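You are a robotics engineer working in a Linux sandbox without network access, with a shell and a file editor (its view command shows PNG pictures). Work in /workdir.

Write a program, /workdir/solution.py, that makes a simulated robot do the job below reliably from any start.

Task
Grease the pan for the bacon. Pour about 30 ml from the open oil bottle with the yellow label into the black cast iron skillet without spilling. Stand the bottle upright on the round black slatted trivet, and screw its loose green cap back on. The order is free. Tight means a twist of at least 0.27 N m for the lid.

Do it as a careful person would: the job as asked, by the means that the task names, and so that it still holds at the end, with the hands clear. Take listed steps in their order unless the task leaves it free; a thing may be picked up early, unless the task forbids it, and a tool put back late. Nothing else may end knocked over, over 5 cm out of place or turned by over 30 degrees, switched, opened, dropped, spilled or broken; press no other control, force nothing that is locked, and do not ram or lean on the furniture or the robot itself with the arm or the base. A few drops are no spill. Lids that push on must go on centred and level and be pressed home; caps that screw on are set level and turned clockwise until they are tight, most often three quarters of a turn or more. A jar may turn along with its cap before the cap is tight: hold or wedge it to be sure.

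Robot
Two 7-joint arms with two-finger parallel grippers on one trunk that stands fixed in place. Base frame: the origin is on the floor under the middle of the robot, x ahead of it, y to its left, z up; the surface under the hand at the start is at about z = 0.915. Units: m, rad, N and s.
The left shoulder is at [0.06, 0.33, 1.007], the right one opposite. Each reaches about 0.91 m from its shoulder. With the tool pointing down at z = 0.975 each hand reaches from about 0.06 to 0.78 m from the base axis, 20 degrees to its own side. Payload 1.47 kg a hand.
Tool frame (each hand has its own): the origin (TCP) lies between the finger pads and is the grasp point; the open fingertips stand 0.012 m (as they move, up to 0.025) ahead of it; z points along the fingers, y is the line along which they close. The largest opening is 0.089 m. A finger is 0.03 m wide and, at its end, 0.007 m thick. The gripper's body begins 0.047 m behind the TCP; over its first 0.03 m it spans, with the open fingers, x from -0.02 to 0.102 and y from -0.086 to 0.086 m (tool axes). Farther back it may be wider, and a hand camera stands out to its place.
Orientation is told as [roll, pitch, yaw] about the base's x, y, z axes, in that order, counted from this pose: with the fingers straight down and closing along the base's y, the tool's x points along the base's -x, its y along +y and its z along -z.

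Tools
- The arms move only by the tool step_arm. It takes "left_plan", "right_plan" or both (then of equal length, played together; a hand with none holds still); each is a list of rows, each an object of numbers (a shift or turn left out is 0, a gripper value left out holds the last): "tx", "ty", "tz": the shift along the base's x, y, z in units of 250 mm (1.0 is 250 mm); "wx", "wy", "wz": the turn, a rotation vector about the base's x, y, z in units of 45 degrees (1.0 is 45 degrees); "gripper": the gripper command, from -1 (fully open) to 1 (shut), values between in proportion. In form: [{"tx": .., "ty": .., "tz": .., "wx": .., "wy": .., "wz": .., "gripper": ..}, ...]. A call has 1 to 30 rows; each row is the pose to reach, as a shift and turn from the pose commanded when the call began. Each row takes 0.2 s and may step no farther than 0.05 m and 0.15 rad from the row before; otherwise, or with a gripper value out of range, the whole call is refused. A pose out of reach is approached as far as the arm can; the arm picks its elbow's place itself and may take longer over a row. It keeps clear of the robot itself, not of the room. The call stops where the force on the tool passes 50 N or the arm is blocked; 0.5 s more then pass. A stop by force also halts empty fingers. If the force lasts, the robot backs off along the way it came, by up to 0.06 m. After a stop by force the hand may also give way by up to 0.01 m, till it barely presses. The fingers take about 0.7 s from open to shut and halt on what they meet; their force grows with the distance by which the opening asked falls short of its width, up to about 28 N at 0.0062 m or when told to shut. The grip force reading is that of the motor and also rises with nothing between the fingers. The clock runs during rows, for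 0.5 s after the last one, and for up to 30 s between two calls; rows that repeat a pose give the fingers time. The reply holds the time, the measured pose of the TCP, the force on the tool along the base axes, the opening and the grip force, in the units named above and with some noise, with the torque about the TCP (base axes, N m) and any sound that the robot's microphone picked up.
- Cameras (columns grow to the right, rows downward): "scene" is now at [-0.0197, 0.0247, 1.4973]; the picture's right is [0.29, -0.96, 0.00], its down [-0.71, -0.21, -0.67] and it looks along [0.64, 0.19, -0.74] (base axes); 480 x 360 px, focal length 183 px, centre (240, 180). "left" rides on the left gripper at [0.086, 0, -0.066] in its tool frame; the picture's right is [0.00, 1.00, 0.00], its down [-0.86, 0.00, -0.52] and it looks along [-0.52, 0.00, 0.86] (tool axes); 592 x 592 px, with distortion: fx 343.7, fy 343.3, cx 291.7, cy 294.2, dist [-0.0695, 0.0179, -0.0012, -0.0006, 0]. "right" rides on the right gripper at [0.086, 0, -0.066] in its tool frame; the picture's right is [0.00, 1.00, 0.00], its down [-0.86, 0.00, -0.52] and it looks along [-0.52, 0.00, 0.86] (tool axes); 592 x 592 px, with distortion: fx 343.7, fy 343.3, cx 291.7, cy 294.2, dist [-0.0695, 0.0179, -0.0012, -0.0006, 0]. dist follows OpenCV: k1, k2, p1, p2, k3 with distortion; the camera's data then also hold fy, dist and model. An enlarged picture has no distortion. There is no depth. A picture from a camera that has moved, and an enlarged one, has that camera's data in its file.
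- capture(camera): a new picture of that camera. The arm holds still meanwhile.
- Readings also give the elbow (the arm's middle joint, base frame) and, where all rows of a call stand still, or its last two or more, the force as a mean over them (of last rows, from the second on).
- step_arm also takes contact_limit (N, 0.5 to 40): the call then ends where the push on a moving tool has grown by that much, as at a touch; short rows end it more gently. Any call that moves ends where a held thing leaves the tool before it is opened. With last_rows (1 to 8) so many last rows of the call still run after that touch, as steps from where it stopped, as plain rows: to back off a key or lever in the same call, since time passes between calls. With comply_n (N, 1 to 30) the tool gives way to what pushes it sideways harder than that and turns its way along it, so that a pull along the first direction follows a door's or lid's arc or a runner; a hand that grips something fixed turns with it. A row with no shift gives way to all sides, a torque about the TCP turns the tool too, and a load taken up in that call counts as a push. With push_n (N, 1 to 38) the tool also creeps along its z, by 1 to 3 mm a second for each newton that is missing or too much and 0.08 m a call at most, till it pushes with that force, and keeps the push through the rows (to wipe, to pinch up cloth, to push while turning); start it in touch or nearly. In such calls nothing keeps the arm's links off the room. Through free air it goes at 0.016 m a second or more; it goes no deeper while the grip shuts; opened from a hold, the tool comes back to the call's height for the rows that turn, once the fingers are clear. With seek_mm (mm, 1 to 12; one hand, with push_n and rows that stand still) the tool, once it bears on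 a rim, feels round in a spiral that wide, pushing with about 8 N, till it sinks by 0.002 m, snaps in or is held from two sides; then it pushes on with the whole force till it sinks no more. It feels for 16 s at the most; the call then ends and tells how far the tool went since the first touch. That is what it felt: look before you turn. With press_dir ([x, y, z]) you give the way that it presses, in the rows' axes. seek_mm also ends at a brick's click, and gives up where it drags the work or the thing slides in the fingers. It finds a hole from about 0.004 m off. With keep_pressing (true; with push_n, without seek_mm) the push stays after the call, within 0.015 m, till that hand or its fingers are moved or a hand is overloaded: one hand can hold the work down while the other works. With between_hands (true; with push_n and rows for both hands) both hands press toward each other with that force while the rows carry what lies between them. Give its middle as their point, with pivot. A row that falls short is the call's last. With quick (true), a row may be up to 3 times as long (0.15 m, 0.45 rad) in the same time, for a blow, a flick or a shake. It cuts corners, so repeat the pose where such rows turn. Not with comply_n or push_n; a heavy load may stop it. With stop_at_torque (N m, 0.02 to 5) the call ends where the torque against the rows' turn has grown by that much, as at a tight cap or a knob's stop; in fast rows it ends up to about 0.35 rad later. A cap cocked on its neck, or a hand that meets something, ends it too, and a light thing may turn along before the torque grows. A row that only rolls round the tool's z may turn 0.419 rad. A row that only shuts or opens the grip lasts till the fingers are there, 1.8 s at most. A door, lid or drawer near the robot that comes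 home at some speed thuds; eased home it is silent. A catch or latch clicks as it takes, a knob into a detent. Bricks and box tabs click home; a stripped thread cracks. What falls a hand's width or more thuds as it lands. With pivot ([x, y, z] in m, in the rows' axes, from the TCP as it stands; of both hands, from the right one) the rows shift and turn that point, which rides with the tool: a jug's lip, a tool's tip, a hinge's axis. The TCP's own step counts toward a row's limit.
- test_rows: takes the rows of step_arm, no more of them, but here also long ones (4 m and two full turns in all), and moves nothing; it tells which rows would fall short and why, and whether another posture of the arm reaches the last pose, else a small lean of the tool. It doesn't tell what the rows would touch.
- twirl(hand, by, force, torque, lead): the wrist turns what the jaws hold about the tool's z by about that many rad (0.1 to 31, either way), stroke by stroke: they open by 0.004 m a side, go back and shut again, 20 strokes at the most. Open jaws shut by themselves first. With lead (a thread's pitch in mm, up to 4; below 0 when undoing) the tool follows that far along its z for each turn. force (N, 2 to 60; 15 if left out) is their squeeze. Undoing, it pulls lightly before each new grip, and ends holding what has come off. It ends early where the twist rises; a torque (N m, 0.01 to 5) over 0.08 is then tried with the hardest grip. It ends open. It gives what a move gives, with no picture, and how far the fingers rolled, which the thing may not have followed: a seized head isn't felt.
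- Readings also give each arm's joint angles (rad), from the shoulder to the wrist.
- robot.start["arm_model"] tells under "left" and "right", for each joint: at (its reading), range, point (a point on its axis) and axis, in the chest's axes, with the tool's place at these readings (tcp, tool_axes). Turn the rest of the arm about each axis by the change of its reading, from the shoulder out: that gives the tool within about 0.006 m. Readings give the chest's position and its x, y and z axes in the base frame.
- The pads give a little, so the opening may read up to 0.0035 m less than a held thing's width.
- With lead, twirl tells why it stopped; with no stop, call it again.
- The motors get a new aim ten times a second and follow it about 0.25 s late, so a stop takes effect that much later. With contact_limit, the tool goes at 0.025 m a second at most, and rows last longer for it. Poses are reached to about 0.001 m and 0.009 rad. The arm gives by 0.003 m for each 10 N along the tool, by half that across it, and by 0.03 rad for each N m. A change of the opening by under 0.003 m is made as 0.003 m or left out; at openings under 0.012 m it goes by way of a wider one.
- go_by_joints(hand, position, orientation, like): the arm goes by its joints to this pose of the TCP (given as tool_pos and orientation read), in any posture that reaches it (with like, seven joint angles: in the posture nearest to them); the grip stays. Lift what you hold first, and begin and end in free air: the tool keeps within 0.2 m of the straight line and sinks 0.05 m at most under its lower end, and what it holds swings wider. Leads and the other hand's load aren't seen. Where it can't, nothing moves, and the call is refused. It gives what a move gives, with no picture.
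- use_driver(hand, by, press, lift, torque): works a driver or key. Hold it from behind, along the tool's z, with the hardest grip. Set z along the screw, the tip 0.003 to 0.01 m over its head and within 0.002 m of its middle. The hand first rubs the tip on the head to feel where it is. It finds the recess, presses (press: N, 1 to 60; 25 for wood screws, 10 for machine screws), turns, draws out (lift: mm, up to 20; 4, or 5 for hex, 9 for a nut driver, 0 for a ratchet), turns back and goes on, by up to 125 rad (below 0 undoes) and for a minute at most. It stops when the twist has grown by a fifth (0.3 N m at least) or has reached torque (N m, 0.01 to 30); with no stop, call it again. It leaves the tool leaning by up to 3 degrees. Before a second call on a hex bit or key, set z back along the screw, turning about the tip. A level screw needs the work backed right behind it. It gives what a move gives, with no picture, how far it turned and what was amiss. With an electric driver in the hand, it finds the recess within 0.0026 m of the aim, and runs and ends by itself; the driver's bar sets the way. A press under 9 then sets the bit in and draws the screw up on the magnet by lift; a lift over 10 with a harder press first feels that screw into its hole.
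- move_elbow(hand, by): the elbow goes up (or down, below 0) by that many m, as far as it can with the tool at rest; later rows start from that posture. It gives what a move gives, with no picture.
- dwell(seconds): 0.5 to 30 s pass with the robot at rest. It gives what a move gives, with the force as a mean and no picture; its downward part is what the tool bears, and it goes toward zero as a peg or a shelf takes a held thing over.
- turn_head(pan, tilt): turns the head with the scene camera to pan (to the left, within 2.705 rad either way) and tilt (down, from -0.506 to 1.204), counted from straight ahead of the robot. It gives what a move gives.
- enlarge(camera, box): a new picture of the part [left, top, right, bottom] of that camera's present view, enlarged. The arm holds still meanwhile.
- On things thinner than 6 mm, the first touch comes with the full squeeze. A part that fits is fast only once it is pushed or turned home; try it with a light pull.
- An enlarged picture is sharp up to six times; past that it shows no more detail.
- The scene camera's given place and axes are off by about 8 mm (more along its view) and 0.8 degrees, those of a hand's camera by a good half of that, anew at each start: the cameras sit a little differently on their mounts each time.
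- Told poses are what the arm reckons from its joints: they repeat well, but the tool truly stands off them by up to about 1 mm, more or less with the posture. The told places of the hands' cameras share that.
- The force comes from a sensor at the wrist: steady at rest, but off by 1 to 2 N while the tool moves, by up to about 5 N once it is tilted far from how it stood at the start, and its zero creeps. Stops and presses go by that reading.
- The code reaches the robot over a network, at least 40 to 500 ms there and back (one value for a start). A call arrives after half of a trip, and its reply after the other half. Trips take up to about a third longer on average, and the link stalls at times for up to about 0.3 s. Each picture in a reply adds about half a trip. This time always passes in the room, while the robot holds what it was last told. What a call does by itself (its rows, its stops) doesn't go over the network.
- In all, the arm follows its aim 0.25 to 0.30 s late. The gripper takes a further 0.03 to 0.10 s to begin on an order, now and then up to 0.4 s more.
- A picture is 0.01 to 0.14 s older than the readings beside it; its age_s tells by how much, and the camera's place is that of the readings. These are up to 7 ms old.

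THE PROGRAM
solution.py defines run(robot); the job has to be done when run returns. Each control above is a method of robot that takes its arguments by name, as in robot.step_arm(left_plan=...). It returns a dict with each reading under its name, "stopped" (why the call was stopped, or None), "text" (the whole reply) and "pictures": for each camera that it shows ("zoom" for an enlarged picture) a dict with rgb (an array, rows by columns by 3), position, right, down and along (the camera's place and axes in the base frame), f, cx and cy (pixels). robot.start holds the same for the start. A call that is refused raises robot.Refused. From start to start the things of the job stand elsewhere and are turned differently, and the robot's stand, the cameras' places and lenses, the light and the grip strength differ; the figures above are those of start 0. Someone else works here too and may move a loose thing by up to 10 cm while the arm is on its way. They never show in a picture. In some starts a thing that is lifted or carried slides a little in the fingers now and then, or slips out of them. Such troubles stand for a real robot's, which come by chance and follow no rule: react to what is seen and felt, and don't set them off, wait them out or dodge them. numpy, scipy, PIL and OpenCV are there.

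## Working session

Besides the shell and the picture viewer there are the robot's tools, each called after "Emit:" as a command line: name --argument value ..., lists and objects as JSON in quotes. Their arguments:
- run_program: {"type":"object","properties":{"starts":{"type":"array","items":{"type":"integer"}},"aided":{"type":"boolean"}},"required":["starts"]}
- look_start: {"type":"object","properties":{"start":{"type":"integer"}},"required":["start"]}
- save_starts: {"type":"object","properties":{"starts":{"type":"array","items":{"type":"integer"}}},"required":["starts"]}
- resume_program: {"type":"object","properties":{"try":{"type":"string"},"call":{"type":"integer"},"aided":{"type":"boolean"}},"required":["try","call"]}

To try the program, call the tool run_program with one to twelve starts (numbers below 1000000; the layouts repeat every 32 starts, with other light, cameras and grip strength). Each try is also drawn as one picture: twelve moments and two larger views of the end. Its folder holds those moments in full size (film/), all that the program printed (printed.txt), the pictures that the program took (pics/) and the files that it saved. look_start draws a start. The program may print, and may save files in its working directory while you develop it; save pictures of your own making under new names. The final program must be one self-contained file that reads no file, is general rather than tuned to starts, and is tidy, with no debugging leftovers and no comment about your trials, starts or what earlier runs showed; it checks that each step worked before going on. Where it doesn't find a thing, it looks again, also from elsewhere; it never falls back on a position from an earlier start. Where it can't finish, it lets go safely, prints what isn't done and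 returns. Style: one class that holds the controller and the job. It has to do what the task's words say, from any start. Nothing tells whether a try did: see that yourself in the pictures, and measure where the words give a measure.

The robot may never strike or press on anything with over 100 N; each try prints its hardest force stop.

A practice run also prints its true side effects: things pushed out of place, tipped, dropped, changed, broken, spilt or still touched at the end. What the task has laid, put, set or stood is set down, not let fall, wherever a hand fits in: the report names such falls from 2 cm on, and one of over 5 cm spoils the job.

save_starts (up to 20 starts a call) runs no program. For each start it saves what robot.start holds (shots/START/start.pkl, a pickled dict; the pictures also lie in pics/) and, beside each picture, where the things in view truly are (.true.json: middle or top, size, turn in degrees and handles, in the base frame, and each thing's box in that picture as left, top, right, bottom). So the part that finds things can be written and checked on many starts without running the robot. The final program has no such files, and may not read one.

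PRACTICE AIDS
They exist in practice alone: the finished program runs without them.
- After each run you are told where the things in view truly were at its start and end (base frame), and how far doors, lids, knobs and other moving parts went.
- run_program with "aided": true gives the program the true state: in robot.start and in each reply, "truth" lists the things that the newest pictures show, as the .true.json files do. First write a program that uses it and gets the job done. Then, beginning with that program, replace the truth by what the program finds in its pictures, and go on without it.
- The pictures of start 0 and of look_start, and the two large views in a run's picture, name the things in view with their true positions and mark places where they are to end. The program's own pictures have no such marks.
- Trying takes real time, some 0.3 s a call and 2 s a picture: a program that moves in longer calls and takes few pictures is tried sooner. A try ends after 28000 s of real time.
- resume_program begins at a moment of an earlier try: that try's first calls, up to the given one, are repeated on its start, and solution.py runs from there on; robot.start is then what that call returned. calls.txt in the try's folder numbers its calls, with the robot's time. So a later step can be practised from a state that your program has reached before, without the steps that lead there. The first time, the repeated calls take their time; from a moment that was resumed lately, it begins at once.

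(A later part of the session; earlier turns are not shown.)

View /workdir/dev/v.png

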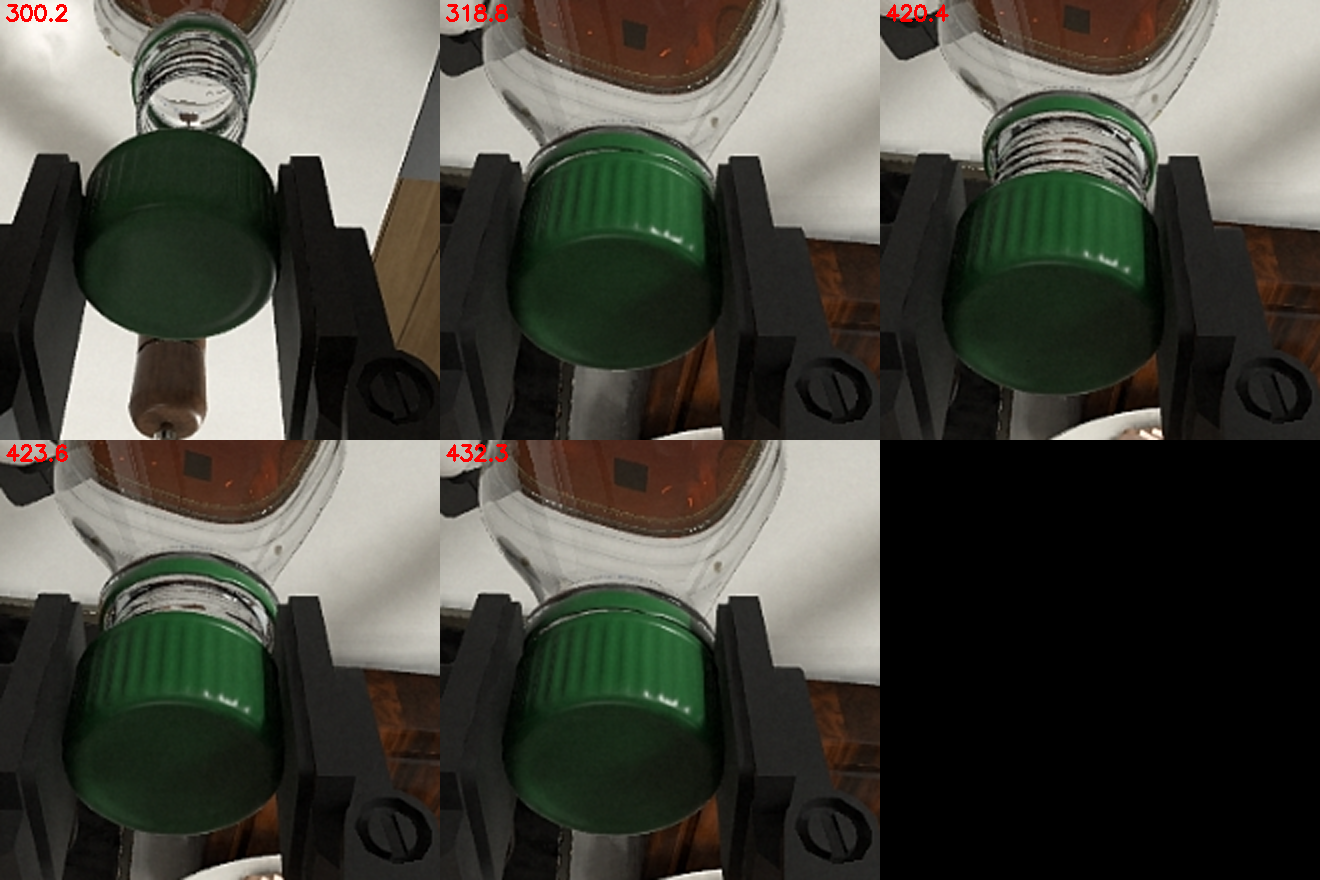

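```bash
cd /workdir; cmp dev/job.py solution.py && echo same; wc -l dev/job.py; sed -n 1,400p dev/job.py
```

```text
same
1066 dev/job.py
"""Pour 30 ml of oil into the skillet, cap the bottle and stand it on the trivet.

The right hand holds the bottle from the side. The left hand watches the puddle in the
skillet and afterwards screws the cap on. Units are m, rad, N and s unless a name says otherwise.
"""
import warnings

import cv2
import numpy as np
from scipy.spatial.transform import Rotation

UP = np.array([0.0, 0.0, 1.0])
NOUGHT = np.zeros(3)
TOOL_DOWN = np.diag([-1.0, 1.0, -1.0])
CIRCLE = np.linspace(0, 2 * np.pi, 60, endpoint=False)
HALF_CIRCLE = np.linspace(-1.6, 1.6, 21)

# The robot.
SHOULDER = {"left": np.array([0.06, 0.33]), "right": np.array([0.06, -0.33])}
HAND_CAMERA = np.array([0.086, 0.0, -0.066])
FULL_OPENING = 0.0887
LEFT_DOWN_POSTURE = [0.0, -0.4, 0.0, 1.4, 0.0, 2.0, -2.0]
LEFT_SIDE_POSTURE = [0.0, -0.2, 0.0, 1.8, 1.4, 1.4, -1.7]
RIGHT_SIDE_POSTURE = [-0.5, -0.4, 0.0, 2.1, 1.4, 1.6, -1.9]
LEFT_REST = np.array([0.28, 0.42, 1.34])
LEFT_ASIDE = np.array([0.52, 0.42, 1.33])
RIGHT_REST = np.array([0.44, -0.26, 1.32])
RIGHT_WAIT = np.array([0.42, -0.36, 1.15])
# Outline of one open finger in the tool frame: each edge's ends and its outward direction.
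FINGER_EDGES = [
    ((0.0145, 0.0524, 0.0115), (0.0145, 0.0524, -0.0015), (0.0, 1.0, 0.0)),
    ((0.0145, 0.0464, 0.0125), (0.0145, 0.0514, 0.0125), (0.7, 0.0, 0.7)),
    ((0.0125, 0.0444, 0.0120), (-0.0122, 0.0444, 0.0120), (0.0, -0.9, 0.4)),
    ((-0.0142, 0.0444, 0.0090), (-0.0142, 0.0444, -0.0330), (-0.4, -0.9, 0.0)),
]

# The things. Heights on the bottle count from its foot; the skillet's circles are (radius, z).
COUNTER = 0.915
TRIVET_TOP = 0.933
TRIVET_RADIUS = 0.09
PAN_RIM = (0.126, 0.972)
PAN_FLOOR = (0.098, 0.928)
BOTTLE_HEIGHT = 0.273
RING_HEIGHT = 0.2545
RING_RADIUS = 0.0177
CAP_HEIGHT = 0.018
CAP_RADIUS = 0.0183
CAP_AND_RING_HEIGHT = 0.0244

# The job.
GRIP_HEIGHT = 0.105
CARRY_Z = 1.15
CAP_GRIP_Z = COUNTER + 0.027
CAP_ON_RIM_Z = COUNTER + BOTTLE_HEIGHT + CAP_HEIGHT / 2
CAP_TURN_Z = CAP_ON_RIM_Z + 0.007
CAPPING_SPOT = np.array([0.41, 0.1])
TIPPING_SPOT = np.array([0.43, -0.05])
CAP_YAWS = (0.1, 0.1 + np.pi / 2)
TARGET_ML = 30.0
OIL_FILM = 0.0022
OIL_NEWTON_PER_ML = 0.009
OIL_ML_PER_DEGREE = 43.0
TIGHT_TWIST = 0.4


class Job:
    """The robot's controller, its perception and the steps of the job."""

    def __init__(self, robot):
        self.robot = robot
        self.state = dict(robot.start)
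        self.mount = {hand: NOUGHT for hand in SHOULDER}
        self.backdrop = {hand: robot.start["pictures"][hand]["rgb"].mean(2) for hand in SHOULDER}
        self.head_fix = np.eye(3)
        self.wide_view = {}
        self.trivet = None
        self.tare = 0.0
        self.bottle_held = False
        self.neck_in_hand = None
        self.cap_held = False
        self.cap_depth = None
        self.capped = False
        self.dry_tint = None
        self.poured_ml = 0.0

    # ---------------------------------------------------------------- geometry

    @staticmethod
    def at(point, z):
        return np.array([point[0], point[1], z])

    @staticmethod
    def apart(a, b):
        return float(np.hypot(a[0] - b[0], a[1] - b[1]))

    @staticmethod
    def downward(yaw):
        return Rotation.from_rotvec(yaw * UP).as_matrix() @ TOOL_DOWN

    @staticmethod
    def sideways(yaw, roll=0.0, pitch=0.0):
        """Tool axes with the fingers level along `yaw` and the camera on top."""
        ahead = np.array([np.cos(yaw), np.sin(yaw), 0.0])
        level = np.column_stack([UP, np.cross(ahead, UP), ahead])
        return level @ Rotation.from_euler("yz", [pitch, roll]).as_matrix()

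    @staticmethod
    def heading(point):
        """The yaw at which the right arm comfortably holds a thing at `point` from the side."""
        dx, dy = point[:2] - SHOULDER["right"]
        reach, hand, bend = np.hypot(dx, dy), 0.28, np.radians(48)
        wrist = np.sqrt(max(0.0, reach ** 2 - (hand * np.sin(bend)) ** 2)) - hand * np.cos(bend)
        wrist = np.clip(wrist, 0.34, 0.6)
        cosine = (reach ** 2 + hand ** 2 - wrist ** 2) / (2 * reach * hand)
        return np.arctan2(dy, dx) + np.arccos(np.clip(cosine, -1, 1))

    @staticmethod
    def arc(radius, z, angles=CIRCLE):
        return np.stack([radius * np.cos(angles), radius * np.sin(angles), np.full_like(angles, z)], -1)

    @staticmethod
    def lattice(spans, step):
        ticks = [step * np.arange(-round(span / step), round(span / step) + 1) for span in spans]
        return np.stack(np.meshgrid(*ticks, indexing="ij"), -1).reshape(-1, 3)

    def search(self, score, centre, spans, step, least, axes=np.eye(3)):
        """The best scoring point in a box round `centre`, found coarse to fine; None if it scores too little."""
        for _ in range(3):
            points = centre + self.lattice(spans, step) @ axes.T
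            scores = score(points)
            centre, spans, step = points[scores.argmax()], step * np.sign(spans), step / 4
        return centre if scores.max() > least else None

    # ---------------------------------------------------------------- motion

    def call(self, control, **arguments):
        reply = getattr(self.robot, control)(**arguments)
        self.state.update(reply)
        return reply

    def place(self, hand):
        return np.array(self.state[hand + "_tool_pos"])

    def axes(self, hand):
        return Rotation.from_euler("xyz", self.state[hand + "_orientation"]).as_matrix() @ TOOL_DOWN

    def rows(self, hand, steps, **options):
        """Play rows of (shift, rotation vector); returns why they were stopped, or None."""
        names = ("tx", "ty", "tz", "wx", "wy", "wz")
        plan = [dict(zip(names, np.r_[shift / 0.25, turn / (np.pi / 4)].tolist())) for shift, turn in steps]
        return self.call("step_arm", **{hand + "_plan": plan}, **options)["stopped"]

    def glide(self, hand, goal, axes=None, speed=0.14, spin=0.45, **options):
        """Go straight towards a pose with a soft start and end; returns why it stopped, or None."""
        shift = goal - self.place(hand)
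        turn = NOUGHT if axes is None else Rotation.from_matrix(axes @ self.axes(hand).T).as_rotvec()
        count = max(2.0, np.linalg.norm(shift) / speed / 0.2, np.linalg.norm(turn) / spin / 0.2)
        legs = int(np.ceil(count / 30))
        time = np.linspace(0, 1, int(np.ceil(count / legs)) + 1)[1:]
        steps = [(share * shift, share * turn) for share in (3 - 2 * time) * time ** 2 / legs]
        for _ in range(legs):
            stopped = self.rows(hand, steps, **options)
            if stopped:
                return stopped
        return None

    def move(self, hand, goal, axes=None, within=0.012, **options):
        """Go to a pose through free air, and make sure that the hand got there."""
        for _ in range(2):
            stopped = self.glide(hand, goal, axes, **options)
            if stopped:
                break
            if np.linalg.norm(self.place(hand) - goal) < within:
                return
        raise RuntimeError(f"the {hand} hand did not get to {np.round(goal, 2)}: {stopped or 'out of reach'}")

    def settle(self, hand, goal, axes):
        """Go to a pose as exactly as the arm can."""
        for _ in range(3):
            self.move(hand, goal, axes, speed=0.05)
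            if self.apart(self.place(hand), goal) < 0.0006:
                return

    def rise(self, hand, z, **options):
        if self.place(hand)[2] < z - 0.008:
            self.move(hand, self.at(self.place(hand), z), within=0.03, **options)

    def change_posture(self, hand, goal, axes, posture):
        """Go by the joints to near a pose, in a given posture; where the arm finds no such way, go straight."""
        orientation = Rotation.from_matrix(axes @ TOOL_DOWN).as_euler("xyz").tolist()
        for shift in ([0, 0, 0], [0.04, 0, 0], [0.04, 0.04, -0.02], [-0.04, 0, -0.02]):
            try:
                reply = self.call("go_by_joints", hand=hand, position=np.add(goal, shift).tolist(),
                                  orientation=orientation, like=posture)
            except self.robot.Refused:
                continue
            if not reply["stopped"]:
                return
        self.move(hand, goal, axes, within=0.05)

    def grip(self, hand, opening):
        """Drive the fingers to an opening; returns the one that they reach."""
        self.call("step_arm", **{hand + "_plan": [{"gripper": 1 - 2 * opening / FULL_OPENING}] * 4})
        return self.state[hand + "_width"]

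    def weight(self, seconds=0.5):
        """The downward force that the bottle puts on the resting right hand."""
        return -self.call("dwell", seconds=seconds)["right_mean force"][2] - self.tare

    def rest_left(self):
        """Take the left hand straight up off what it worked on and then aside, with the elbow up again."""
        if self.axes("left")[2, 2] > -0.8:
            self.rise("left", 1.24)
            self.move("left", LEFT_ASIDE, within=0.05)
        elif self.apart(self.place("left"), LEFT_REST) > 0.07:
            self.rise("left", 1.26 if self.place("left")[2] > 1.15 else 1.13)
            self.move("left", self.at(LEFT_REST, 1.27) - [0.0, 0.1, 0.0], within=0.05)
        else:
            return
        self.change_posture("left", LEFT_REST, self.downward(0.6), LEFT_DOWN_POSTURE)

    def rest_right(self):
        """Take the right hand up and aside, and unwind its upper arm if many moves have turned it."""
        if np.linalg.norm(self.place("right") - RIGHT_REST) > 0.07:
            self.rise("right", RIGHT_REST[2])
            self.move("right", RIGHT_REST, self.sideways(1.3), within=0.04, speed=0.12)
            if abs(self.stance("right")[2]) > 0.8:
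                self.change_posture("right", RIGHT_REST, self.sideways(1.3), RIGHT_SIDE_POSTURE)

    def get_ready(self):
        """Bring both hands up and out of the head's view, the right one pointing sideways, and look round."""
        self.change_posture("left", LEFT_REST, self.downward(0.6), LEFT_DOWN_POSTURE)
        self.move("right", np.array([0.35, -0.3, 1.35]), self.downward(0.0), within=0.04)
        self.change_posture("right", RIGHT_REST, self.sideways(1.3), RIGHT_SIDE_POSTURE)
        self.trivet = self.find_trivet()

    # ---------------------------------------------------------------- cameras

    def stance(self, camera):
        return np.array(self.state["head pan, tilt" if camera == "scene" else camera + "_joint angles"])

    def view(self, camera, box=None):
        """A new picture, with the camera's place and axes corrected for its mount."""
        if box is None:
            view = self.wide_view[camera] = dict(self.robot.capture(camera=camera)["pictures"][camera])
        else:
            view = dict(self.robot.enlarge(camera=camera, box=box)["pictures"]["zoom"])
        view["axes"] = np.array([view["right"], view["down"], view["along"]], float)
        view["eye"] = np.array(view["position"], float)
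        view["camera"], view["stance"] = camera, self.stance(camera)
        if camera == "scene":
            view["axes"] = self.head_fix @ view["axes"]
            return view
        if box is None and self.state[camera + "_width"] > FULL_OPENING - 0.001:
            self.calibrate_hand_camera(camera, view)
        view["eye"] = view["eye"] + self.axes(camera) @ self.mount[camera]
        return view

    def calibrate_hand_camera(self, hand, view):
        """Find how far the camera sits off its told place from the outline of the open fingers."""
        self.backdrop[hand] = np.maximum(self.backdrop[hand], view["rgb"].mean(2))
        image = cv2.GaussianBlur(self.backdrop[hand].astype(np.float32), (0, 0), 1.5)
        edge = np.concatenate([np.linspace(a, b, 10) for a, b, _ in FINGER_EDGES])
        out = 0.0008 * np.repeat([normal for _, _, normal in FINGER_EDGES], 10, axis=0)
        edge, out = (np.r_[half, half * [1, -1, 1]] for half in (edge, out))
        place, axes = self.place(hand), self.axes(hand)

        def contrast(offsets):
            outer, inner = (self.sample(view, image, place + (edge + side - offsets[:, None]) @ axes.T)
                            for side in (out, -out))
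            return (outer - inner).mean(1)

        offset = self.search(contrast, NOUGHT, [0.0135] * 3, 0.0015, 25)
        if offset is not None:
            self.mount[hand] = offset

    def calibrate_head(self, view, seen, true):
        """Turn the head camera's axes so that a point seen at `seen` lies where it truly is."""
        a, b = (view["axes"] @ (p - view["eye"]) / np.linalg.norm(p - view["eye"]) for p in (seen, true))
        self.head_fix = Rotation.from_rotvec(np.cross(b, a)).as_matrix() @ self.head_fix

    def turn_head(self, pan, tilt, within):
        if np.abs(self.stance("scene") - [pan, tilt]).max() > within:
            self.call("turn_head", pan=float(pan), tilt=float(tilt))

    def face(self, point):
        """Turn the head towards a point, since its camera errs least in the middle of the picture."""
        dx, dy, dz = point - self.robot.start["pictures"]["scene"]["position"]
        self.turn_head(np.arctan2(dy, dx), min(1.2, np.arctan2(-dz, np.hypot(dx, dy))), 0.1)

    def look(self, pan, tilt=0.75):
        """Turn the head and take its picture."""
        self.turn_head(pan, tilt, 0.02)
        return self.view("scene")

    def views(self):
        """Pictures of the counter from ever new directions, for a thing that is not found yet."""
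        for pan, tilt in ((0.0, 0.75), (0.45, 0.8), (-0.45, 0.8)):
            yield self.look(pan, tilt)
        yield self.view("left")
        yield self.view("right")
        yield self.look(0.0, 0.9)

    def close_up(self, camera, point, reach):
        """An enlarged picture that shows at least `reach` round a point."""
        if camera == "scene":
            self.face(point)
        wide = self.wide_view.get(camera)
        if wide is None or np.abs(wide["stance"] - self.stance(camera)).max() > 0.01:
            wide = self.view(camera)
        height, width = wide["rgb"].shape[:2]
        half = reach * wide["f"] / np.linalg.norm(point - wide["eye"]) * np.array([width / height, 1])
        middle = self.project(wide, point)
        box = np.clip(np.r_[middle - half, middle + half], 0, [width, height] * 2)
        return self.view(camera, box.round().astype(int).tolist() if (box[2:] - box[:2]).min() > 8 else None)

    @staticmethod
    def project(view, points):
        local = (points - view["eye"]) @ view["axes"].T
        depth = np.maximum(local[..., 2], 1e-3)
        x, y = np.clip(local[..., 0] / depth, -3, 3), np.clip(local[..., 1] / depth, -3, 3)
        if view.get("dist") is not None:
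            k1, k2, p1, p2, k3 = view["dist"]
            r = x * x + y * y
            gain = 1 + r * (k1 + r * (k2 + r * k3))
            x, y = (x * gain + 2 * p1 * x * y + p2 * (r + 2 * x * x),
                    y * gain + 2 * p2 * x * y + p1 * (r + 2 * y * y))
        return np.stack([view["f"] * x + view["cx"], view.get("fy", view["f"]) * y + view["cy"]], -1)

    def sample(self, view, image, points):
        """The image's values where a table of points appears in it; zero outside the picture."""
        pixels = self.project(view, points).astype(np.float32)
        image = image.astype(np.float32)
        return np.concatenate([cv2.remap(image, part[..., 0], part[..., 1], cv2.INTER_LINEAR)
                               for part in np.array_split(pixels, len(pixels) // 20000 + 1)])

    @staticmethod
    def smooth(view, blur):
        return cv2.GaussianBlur(view["rgb"].astype(np.float32), (0, 0), blur)

    def balanced(self, view):
        """The picture's colours as shares of the white counter's."""
        image = self.smooth(view, 0.8)
        strip = [0.45, 0.0, COUNTER] + self.lattice([0.12, 0.4, 0], 0.01)
        colours = self.sample(view, image, strip[:, None])[:, 0]
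        colours = colours[colours.min(1) > 0]
        if len(colours) < 20:
            colours = image.reshape(-1, 3)
        bright = colours[colours.mean(1) >= np.percentile(colours.mean(1), 60)]
        return image / np.maximum(np.median(bright, axis=0), 1)

    def greenness(self, view, blur):
        red, green, blue = np.log(self.smooth(view, 0.7) + 12).transpose(2, 0, 1)
        return cv2.GaussianBlur(np.clip(5 * (green - np.maximum(red, blue) - 0.03), 0, 1), (0, 0), blur)

    # ---------------------------------------------------------------- perception

    def fit_ring(self, view, centre, spans, axes=np.eye(3)):
        """The middle of the thin green ring on the open bottle's neck, whose axis is `axes`' z, or None."""
        image = self.greenness(view, 0.0005 * view["f"] / np.linalg.norm(centre - view["eye"]))
        eye = (view["eye"] - centre) @ axes
        up, front = np.sign(eye[2]), np.arctan2(eye[1], eye[0]) + HALF_CIRCLE
        bands = (np.concatenate([self.arc(RING_RADIUS, z, front) for z in (-0.001, 0.0, 0.001)]),
                 self.arc(RING_RADIUS + 0.004, -0.005 * up, front), self.arc(RING_RADIUS - 0.004, 0.006 * up, front))

        def match(points):
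            ring, below, above = (self.sample(view, image, points[:, None] + band @ axes.T).mean(1) for band in bands)
            return ring - np.maximum(below, above)

        return self.search(match, centre, spans, 0.002, 0.45 if view["camera"] == "scene" else 0.17, axes)

    def fit_cap(self, view, centre, spans, axes=np.eye(3), height=CAP_HEIGHT):
        """The middle of a green cylinder with the cap's outline, seen from above, or None."""
        pixel = np.linalg.norm(centre - view["eye"]) / view["f"]
        image, margin = self.greenness(view, 0.0009 / pixel), max(0.0015, pixel)

        def match(points):
            eye = (view["eye"] - points.mean(0)) @ axes
            front = np.arctan2(eye[1], eye[0]) + HALF_CIRCLE
            outlines = (np.r_[self.arc(CAP_RADIUS + grow, -height / 2 - grow, front),
                              self.arc(CAP_RADIUS - 0.0017 + grow, height / 2 - 0.0005 + grow, front + np.pi)]
                        for grow in (-margin, margin))
            inside, outside = (self.sample(view, image, points[:, None] + line @ axes.T) for line in outlines)
            return (inside - outside).mean(1)

        return self.search(match, centre, spans, 1.5 * margin, 0.52, axes)

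    def neck_height(self):
        """How high over the bottle's foot the middle of the green on its neck is."""
        return RING_HEIGHT + (0.01 if self.capped else 0.0)

    def fit_neck(self, view, centre, spans, axes=np.eye(3)):
        if self.capped:
            return self.fit_cap(view, centre, spans, axes, CAP_AND_RING_HEIGHT)
        return self.fit_ring(view, centre, spans, axes)

    def fit_standing_neck(self, view, near, reach, surface=COUNTER):
        return self.fit_neck(view, self.at(near, surface + self.neck_height()), [reach, reach, 0])

    def see_neck(self, near, surface=COUNTER):
```

```bash
cd /workdir; sed -n 400,760p dev/job.py
```

```text
    def see_neck(self, near, surface=COUNTER):
        """The standing bottle's neck as the head sees it near a place, or None; and the picture."""
        view = self.close_up("scene", self.at(near, surface + RING_HEIGHT), 0.07)
        return self.fit_standing_neck(view, near, 0.04, surface), view

    def bottle_candidates(self, view):
        """Places on the counter with amber oil under and over a bright label, best first."""
        colours = self.balanced(view)
        red, _, blue = np.log(colours + 0.06).transpose(2, 0, 1)
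        amber = np.clip(3 * (red - blue) - 0.2, 0, 1) * (colours.mean(2) < 0.7)
        label = np.clip(4 * (colours[..., 1] - 0.35), 0, 1)
        counter = np.clip(4 * (colours[..., 2] - 0.4), 0, 1)
        places = [0.47, 0.05, COUNTER] + self.lattice([0.32, 0.55, 0], 0.005)
        towards = view["eye"] - places
        front = np.arctan2(towards[:, 1], towards[:, 0])[:, None] + np.linspace(-1, 1, 7)

        def band(image, radius, heights):
            return np.mean([self.sample(view, image, places[:, None] + self.arc(radius, z, front)).mean(1)
                            for z in heights], axis=0)

        scores = (band(counter, 0.05, [0.0]) * band(amber, 0.036, [0.012, 0.022, 0.032])
                  * band(label, 0.037, [0.06, 0.08, 0.1, 0.115]) * band(amber, 0.036, [0.14, 0.15]))
        candidates = []
        while len(candidates) < 3 and scores.max() > 0.1:
            candidates.append(places[scores.argmax()])
            scores[np.linalg.norm(places - candidates[-1], axis=1) < 0.06] = 0
        return candidates

    def find_bottle(self):
        for view in self.views():
            for place in self.bottle_candidates(view):
                neck, _ = self.see_neck(place)
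                if neck is not None:
                    return neck
        raise RuntimeError("no standing oil bottle was found")

    def fit_loose_cap(self, view, centre, spans):
        """The cap on the counter: lying flat, or else a lone green patch of its size, as when it is on its side."""
        flat = self.fit_cap(view, self.at(centre, COUNTER + CAP_HEIGHT / 2), spans)
        if flat is not None:
            return flat
        centre = self.at(centre, COUNTER + CAP_RADIUS)
        image = self.greenness(view, 0.007 * view["f"] / np.linalg.norm(centre - view["eye"]))

        def match(points):
            green = self.sample(view, image, points[:, None] + np.r_[[NOUGHT], self.arc(0.04, 0.0, CIRCLE[::4])])
            return green[:, 0] - green[:, 1:].max(1)

        return self.search(match, centre, spans, 0.004, 0.55)

    def find_cap(self):
        for view in self.views():
            cap = self.fit_loose_cap(view, [0.44, 0.1], [0.3, 0.6, 0])
            if cap is not None:
                return cap
        raise RuntimeError("the cap was not found")

    def fit_trivet(self, view, centre, spans, least):
        """The middle of a black disc of the trivet's size on the bright counter, or None."""
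        colours = self.balanced(view)
        dark = np.clip(5 * (0.6 - colours.mean(2)), 0, 1)
        black = dark * np.clip(10 * (0.2 - colours[..., 0] + colours[..., 2]), 0, 1)
        slats = np.concatenate([self.arc(share * TRIVET_RADIUS, 0.0, CIRCLE[::2]) for share in (0.35, 0.65, 0.9)])
        bands = ((black, self.arc(TRIVET_RADIUS - 0.005, 0.0)), (dark, self.arc(TRIVET_RADIUS + 0.011, 0.0)),
                 (black, slats))

        def match(points):
            rim, beside, inside = (self.sample(view, image, points[:, None] + band) for image, band in bands)
            return (rim * (1 - beside)).mean(1) * inside.mean(1)

        return self.search(match, self.at(centre, TRIVET_TOP - 0.005), spans, 0.008, least)

    def find_trivet(self):
        for view in self.views():
            trivet = self.fit_trivet(view, [0.47, -0.1], [0.3, 0.55, 0], 0.5)
            if trivet is not None:
                return trivet
        raise RuntimeError("the trivet was not found")

    def fit_pan(self, view, centre, reach, least):
        """The skillet's middle from the faint edges of its rim and of its floor, or None."""
        image = np.log(self.smooth(view, 1.2).mean(2) + 10)
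        gx, gy = cv2.Sobel(image, cv2.CV_32F, 1, 0) / 8, cv2.Sobel(image, cv2.CV_32F, 0, 1) / 8
        field = np.dstack([gx * gx - gy * gy, 2 * gx * gy]) / (gx * gx + gy * gy + 1e-4)[..., None]
        field = cv2.GaussianBlur(field, (0, 0), 1.2)

        def match(points):
            total = 0.0
            for (radius, z), share in ((PAN_RIM, 0.6), (PAN_FLOOR, 0.4)):
                circle = points[:, None] + self.arc(radius, z - PAN_FLOOR[1])
                pixels = self.project(view, circle)
                tangent = np.roll(pixels, 1, axis=1) - np.roll(pixels, -1, axis=1)
                tx, ty = (tangent / (np.linalg.norm(tangent, axis=2, keepdims=True) + 1e-9)).transpose(2, 0, 1)
                seen = self.sample(view, field, circle)
                total = total + share * (seen[..., 0] * (ty * ty - tx * tx) - 2 * seen[..., 1] * tx * ty).mean(1)
            return total

        return self.search(match, self.at(centre, PAN_FLOOR[1]), [reach, reach, 0], 0.003, least)

    def find_pan(self):
        for middle in ([0.8, -0.08], [0.8, 0.08], [0.8, -0.24], [0.95, -0.08]):
            pan = self.fit_pan(self.close_up("scene", self.at(middle, 0.95), 0.22), middle, 0.24, 0.22)
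            if pan is not None:
                return pan
        return self.watch_pan(np.array([0.8, -0.08, PAN_FLOOR[1]]))

    def find_free_spot(self, views, wanted=CAPPING_SPOT, length=0.0, cap=None):
        """A place near `wanted` with bare counter round it and for `length` to its left; `cap` counts as bare."""
        places = [0.44, 0.1, COUNTER] + self.lattice([0.3, 0.3, 0], 0.005).reshape(121, 121, 3)
        stretch = np.linalg.norm(places[..., :2] - SHOULDER["left"], axis=2) - self.apart(wanted, SHOULDER["left"])
        for view in views:
            bare = self.sample(view, self.balanced(view).min(2), places) > 0.45
            if cap is not None:
                bare |= np.linalg.norm(places - cap, axis=2) < 0.05
            room = 0.005 * cv2.distanceTransform(np.pad(bare, 1).astype(np.uint8), cv2.DIST_L2, 5)[1:-1, 1:-1]
            room = np.min([np.roll(room, -cells, axis=1) for cells in range(1 + round(length / 0.005))], axis=0)
            usable = (room > 0.07) & (stretch < 0.042)
            if usable.any():
                merit = np.minimum(room, 0.12) - 0.3 * np.linalg.norm(places[..., :2] - wanted, axis=2)
                return places[usable][merit[usable].argmax()]
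        raise RuntimeError("no free place was found on the counter")

    # ---------------------------------------------------------------- the bottle

    def right_yaw(self):
        x, y, _ = self.axes("right")[:, 2]
        return np.arctan2(y, x)

    def tilt(self):
        return np.arccos(np.clip(self.axes("right")[2, 0], -1, 1))

    def slide(self):
        """How far the bottle has slid down in the fingers."""
        return max(0.0, self.neck_height() - GRIP_HEIGHT - np.linalg.norm(self.neck_in_hand))

    def reach_bottle(self):
        """Bring the open right hand round the bottle; False if the bottle was not where it was seen."""
        self.rest_right()
        seen = self.find_bottle()
        axes = self.sideways(self.heading(seen))
        ahead = axes[:, 2]
        self.move("right", self.at(seen, 1.32) - 0.13 * ahead, axes, within=0.04)
        self.move("right", self.at(seen, 1.2) - 0.12 * ahead, axes)
        view, mount = self.view("right"), self.mount["right"]
        neck = self.fit_standing_neck(view, seen, 0.05)
        if neck is None:
            return False
        stand_off = self.at(neck, COUNTER + GRIP_HEIGHT) - 0.085 * ahead
        if self.glide("right", stand_off, axes, speed=0.04, contact_limit=6):
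            return False
        # Down here the fingers stand out against the counter, which gives the best calibration.
        self.view("right")
        view["eye"] = view["eye"] + axes @ (self.mount["right"] - mount)
        neck = self.fit_standing_neck(view, neck, 0.015)
        if neck is None:
            return False
        middle = self.at(neck, COUNTER + GRIP_HEIGHT)
        self.settle("right", middle - 0.07 * ahead, axes)
        again, head_view = self.see_neck(seen)
        if again is not None and self.apart(again, seen) < 0.004:
            self.calibrate_head(head_view, again, neck)
            if not self.glide("right", middle - 0.002 * ahead, axes, speed=0.04, contact_limit=5):
                again, _ = self.see_neck(neck)
                if again is not None and self.apart(again, middle) < 0.012:
                    return True
        self.move("right", stand_off, axes, speed=0.05)
        return False

    def shut_on_bottle(self):
        self.tare += self.weight()
        self.bottle_held = 0.06 < self.grip("right", 0.0) < 0.085
        self.neck_in_hand = np.array([self.neck_height() - GRIP_HEIGHT, 0.0, 0.002])
        if not self.bottle_held:
            self.release_bottle()
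        return self.bottle_held

    def release_bottle(self):
        """Open the right hand and draw it back from the bottle."""
        self.grip("right", FULL_OPENING)
        self.bottle_held = False
        back = -0.09 * self.sideways(self.right_yaw())[:, 2]
        self.move("right", self.place("right") + back, speed=0.06, within=0.03)

    def check_hold(self, camera="scene"):
        """See where the bottle now sits in the fingers; if its body has left them, let go and return False."""
        place, axes = self.place("right"), self.axes("right")
        if self.state["right_width"] < 0.06:
            if self.state["right_width"] > 0.02 and self.weight() > 2.5:
                self.glide("right", self.at(place, COUNTER + 0.16), speed=0.02, contact_limit=5)
            self.release_bottle()
            return False
        expected = place + axes @ (self.neck_in_hand - [0.015, 0, 0])
        for reach in (0.04, 0.09):
            view = self.close_up(camera, expected, reach + 0.04)
            neck = self.fit_neck(view, expected, [0, reach, reach], axes[:, [1, 2, 0]])
            if neck is not None:
                self.neck_in_hand = (neck - place) @ axes
                break
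        return True

    def take_bottle(self):
        """Grip the bottle and lift it; where it slides in the fingers, set it down and grip it anew."""
        for attempt in range(8):
            if self.bottle_held or (self.reach_bottle() and self.shut_on_bottle()):
                self.glide("right", self.at(self.place("right"), CARRY_Z), speed=0.06)
                if not self.check_hold():
                    continue
                if self.slide() < 0.014 + 0.003 * attempt:
                    return
                self.set_down(COUNTER)
                self.grip_anew()
        raise RuntimeError("the bottle could not be picked up")

    def carry(self, place, yaw=None):
        """Carry the upright bottle over a place."""
        height = CARRY_Z + self.slide()
        self.rise("right", height, speed=0.06)
        axes = self.sideways(self.heading(place) if yaw is None else yaw)
        self.move("right", self.at(place, height), axes, speed=0.12)
        if not self.check_hold():
            raise RuntimeError("the bottle slipped out of the hand on the way")

    def set_down(self, surface):
        """Lower the bottle, plumb, until the surface under it bears it."""
        lean = np.arctan2(self.neck_in_hand[2], self.neck_in_hand[0])
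        axes = self.sideways(self.right_yaw(), pitch=lean if abs(lean) > 0.07 else 0.0)
        lowest = self.at(self.place("right"), surface + GRIP_HEIGHT - 0.008)
        if self.place("right")[2] > lowest[2] + self.slide() + 0.06:
            self.move("right", lowest + (self.slide() + 0.05) * UP, axes, speed=0.08)
        for _ in range(3):
            self.glide("right", lowest, axes, speed=0.02, contact_limit=5)
            if self.lower_until(2.0):
                gap = self.place("right")[2] - surface - GRIP_HEIGHT
                if gap < 0.008 or (self.check_hold() and gap - self.slide() < 0.012):
                    return
                break
        raise RuntimeError("the bottle found no proper footing")

    def lower_until(self, weight):
        """Lower the right hand by hairs until it bears less than `weight`; False if it does not."""
        for _ in range(5):
            excess = self.weight() - weight
            if excess < 0:
                return True
            self.rows("right", [(-min(0.004, 0.0006 + excess / 3000) * UP, NOUGHT)] * 2)
        return False

    def grip_anew(self):
        """Let the bottle stand on the counter by itself for a moment, then hold it at the proper height."""
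        self.grip("right", FULL_OPENING)
        self.bottle_held = False
        place, axes = self.place("right"), self.sideways(self.right_yaw())
        neck, _ = self.see_neck(place)
        ahead = 0.0 if neck is None else np.clip((neck - place) @ axes[:, 2] - 0.002, -0.02, 0.02)
        goal = self.at(place, COUNTER + GRIP_HEIGHT) + (ahead if abs(ahead) > 0.005 else 0.0) * axes[:, 2]
        self.move("right", goal, axes, speed=0.04)
        return self.shut_on_bottle()

    def stand_upright(self):
        if self.bottle_held:
            goal, yaw = self.at(self.place("right"), CARRY_Z + self.slide()), self.right_yaw()
            for roll in (0.5, 0.0):
                if self.tilt() > roll + 0.2:
                    self.move("right", goal, self.sideways(yaw, roll), spin=0.3)

    # ---------------------------------------------------------------- pouring

    @staticmethod
    def pouring_yaw(pan):
        """The right hand's yaw at the skillet: across the robot, as far as the arm's reach allows."""
        for yaw in np.radians([68, 60, 52, 44]):
            ahead, aside = np.array([np.cos(yaw), np.sin(yaw)]), np.array([np.sin(yaw), -np.cos(yaw)])
            if np.linalg.norm(pan[:2] - 0.17 * aside - 0.25 * ahead - SHOULDER["right"]) < 0.63:
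                break
        return yaw

    def pouring_place(self, pan, yaw):
        """Where the hand has to be for the tilted bottle's mouth to hang over the skillet's middle."""
        neck = self.neck_in_hand
        mouth = neck * (1 + (BOTTLE_HEIGHT - RING_HEIGHT) / np.linalg.norm(neck))
        return self.at(pan - self.sideways(yaw, np.radians(82)) @ mouth, 1.11)

    def watch_pan(self, pan):
        """Point the left camera at the skillet from beside the bottle; returns the skillet's middle."""
        for bearing, slope, distance in ((110, 48, 0.5), (116, 44, 0.55), (104, 52, 0.46)):
            bearing, slope = np.radians([bearing, slope])
            axes = self.sideways(bearing - np.radians(170), pitch=np.radians(34) - slope)
            eye = pan + distance * self.arc(np.cos(slope), np.sin(slope), np.array([bearing]))[0]
            if self.axes("left")[2, 2] < -0.8:
                self.change_posture("left", LEFT_ASIDE, axes, LEFT_SIDE_POSTURE)
            self.move("left", eye - axes @ HAND_CAMERA, axes, within=0.1)
            for reach in (0.08, 0.19):
                seen = self.fit_pan(self.close_up("left", pan + 0.02 * UP, reach + 0.09), pan, reach, 0.38)
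                if seen is not None:
                    return seen
        raise RuntimeError("the skillet was not found")

    def aim(self, pan, yaw):
        """Bring the tilted bottle's mouth over the skillet, as both are now; returns the skillet's middle."""
        for _ in range(4):
            if not self.check_hold("left"):
                break
            seen = self.fit_pan(self.close_up("left", pan + 0.02 * UP, 0.17), pan, 0.12, 0.36)
            pan = self.watch_pan(pan) if seen is None else seen
            place = self.pouring_place(pan, yaw)
            if self.apart(place, self.place("right")) < 0.012:
                return pan
            self.move("right", place, speed=0.04)
        raise RuntimeError("the bottle's mouth could not be brought over the skillet")

    def floor_tint(self, pan, yaw):
        """The skillet's middle, and how yellow its floor is in a plan of 1 mm a pixel. Aims anew if it was moved."""
        for _ in range(3):
            view = self.close_up("left", pan + 0.02 * UP, 0.15)
            seen = self.fit_pan(view, pan, 0.04, 0.28)
            if seen is not None and self.apart(seen, pan) < 0.016:
                plan = (pan + self.lattice([0.11, 0.11, 0], 0.001)).reshape(221, 221, 3)
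                colours = cv2.GaussianBlur(self.sample(view, view["rgb"], plan), (0, 0), 2)
                return pan, np.log(colours[..., :2].mean(2) + 3) - np.log(colours[..., 2] + 3)
            pan = self.aim(pan, yaw)
        raise RuntimeError("the skillet was lost from sight")

    def puddle_ml(self, tint):
        """The oil in the skillet: the area that has turned yellow, times the film's depth."""
        radius = np.hypot(*np.mgrid[-110:111, -110:111]) / 1000
        change = tint - self.dry_tint
        change -= np.median(change[(radius > PAN_FLOOR[0] - 0.008) & (radius < 0.11)])
        wet = ((change > 0.13) & (radius < PAN_FLOOR[0])).astype(np.uint8)
        outlines, _ = cv2.findContours(cv2.morphologyEx(wet, cv2.MORPH_OPEN, np.ones((5, 5), np.uint8)),
                                       cv2.RETR_EXTERNAL, cv2.CHAIN_APPROX_SIMPLE)
        return OIL_FILM * max((cv2.contourArea(cv2.convexHull(outline)) for outline in outlines), default=0.0)

    def dose(self, steeper, seconds):
        """Tip the bottle to a little more than last time, hold it there, and tip it back."""
        back = np.radians(3)
        top = back + steeper
        angles = [top / 2] + [top] * (1 + round(seconds / 0.2)) + [top - back / 2, top - back]
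        axis = self.axes("right")[:, 2]
        if self.rows("right", [(NOUGHT, angle * axis) for angle in angles]):
            raise RuntimeError("the pouring hand was stopped")

    def meter_oil(self, pan, yaw, steepest):
        """Pour in short doses, each sized by what the one before added to the puddle; True once it is enough."""
        full_weight = self.weight(1.0) + OIL_NEWTON_PER_ML * self.poured_ml
        pan, tint = self.floor_tint(pan, yaw)
        if self.poured_ml < 0.5:
            self.dry_tint = tint
        steeper, seconds, flowing = 0.0, 1.0, False
        for _ in range(40):
            self.dose(np.radians(steeper), seconds)
            lost_ml = (full_weight - self.weight(1.0)) / OIL_NEWTON_PER_ML
            pan, tint = self.floor_tint(pan, yaw)
            added = max(0.0, self.puddle_ml(tint) - self.poured_ml)
            self.poured_ml += added
            if self.poured_ml > TARGET_ML - 1.5 or lost_ml > self.poured_ml + 150 or self.tilt() > steepest:
                break
            flowing = flowing or added > 0.5
            if flowing:
                flow = added / (seconds + 0.2)
                boost = 0.5 if flow < 1.5 else 0.0
                steeper = added / OIL_ML_PER_DEGREE + boost
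```

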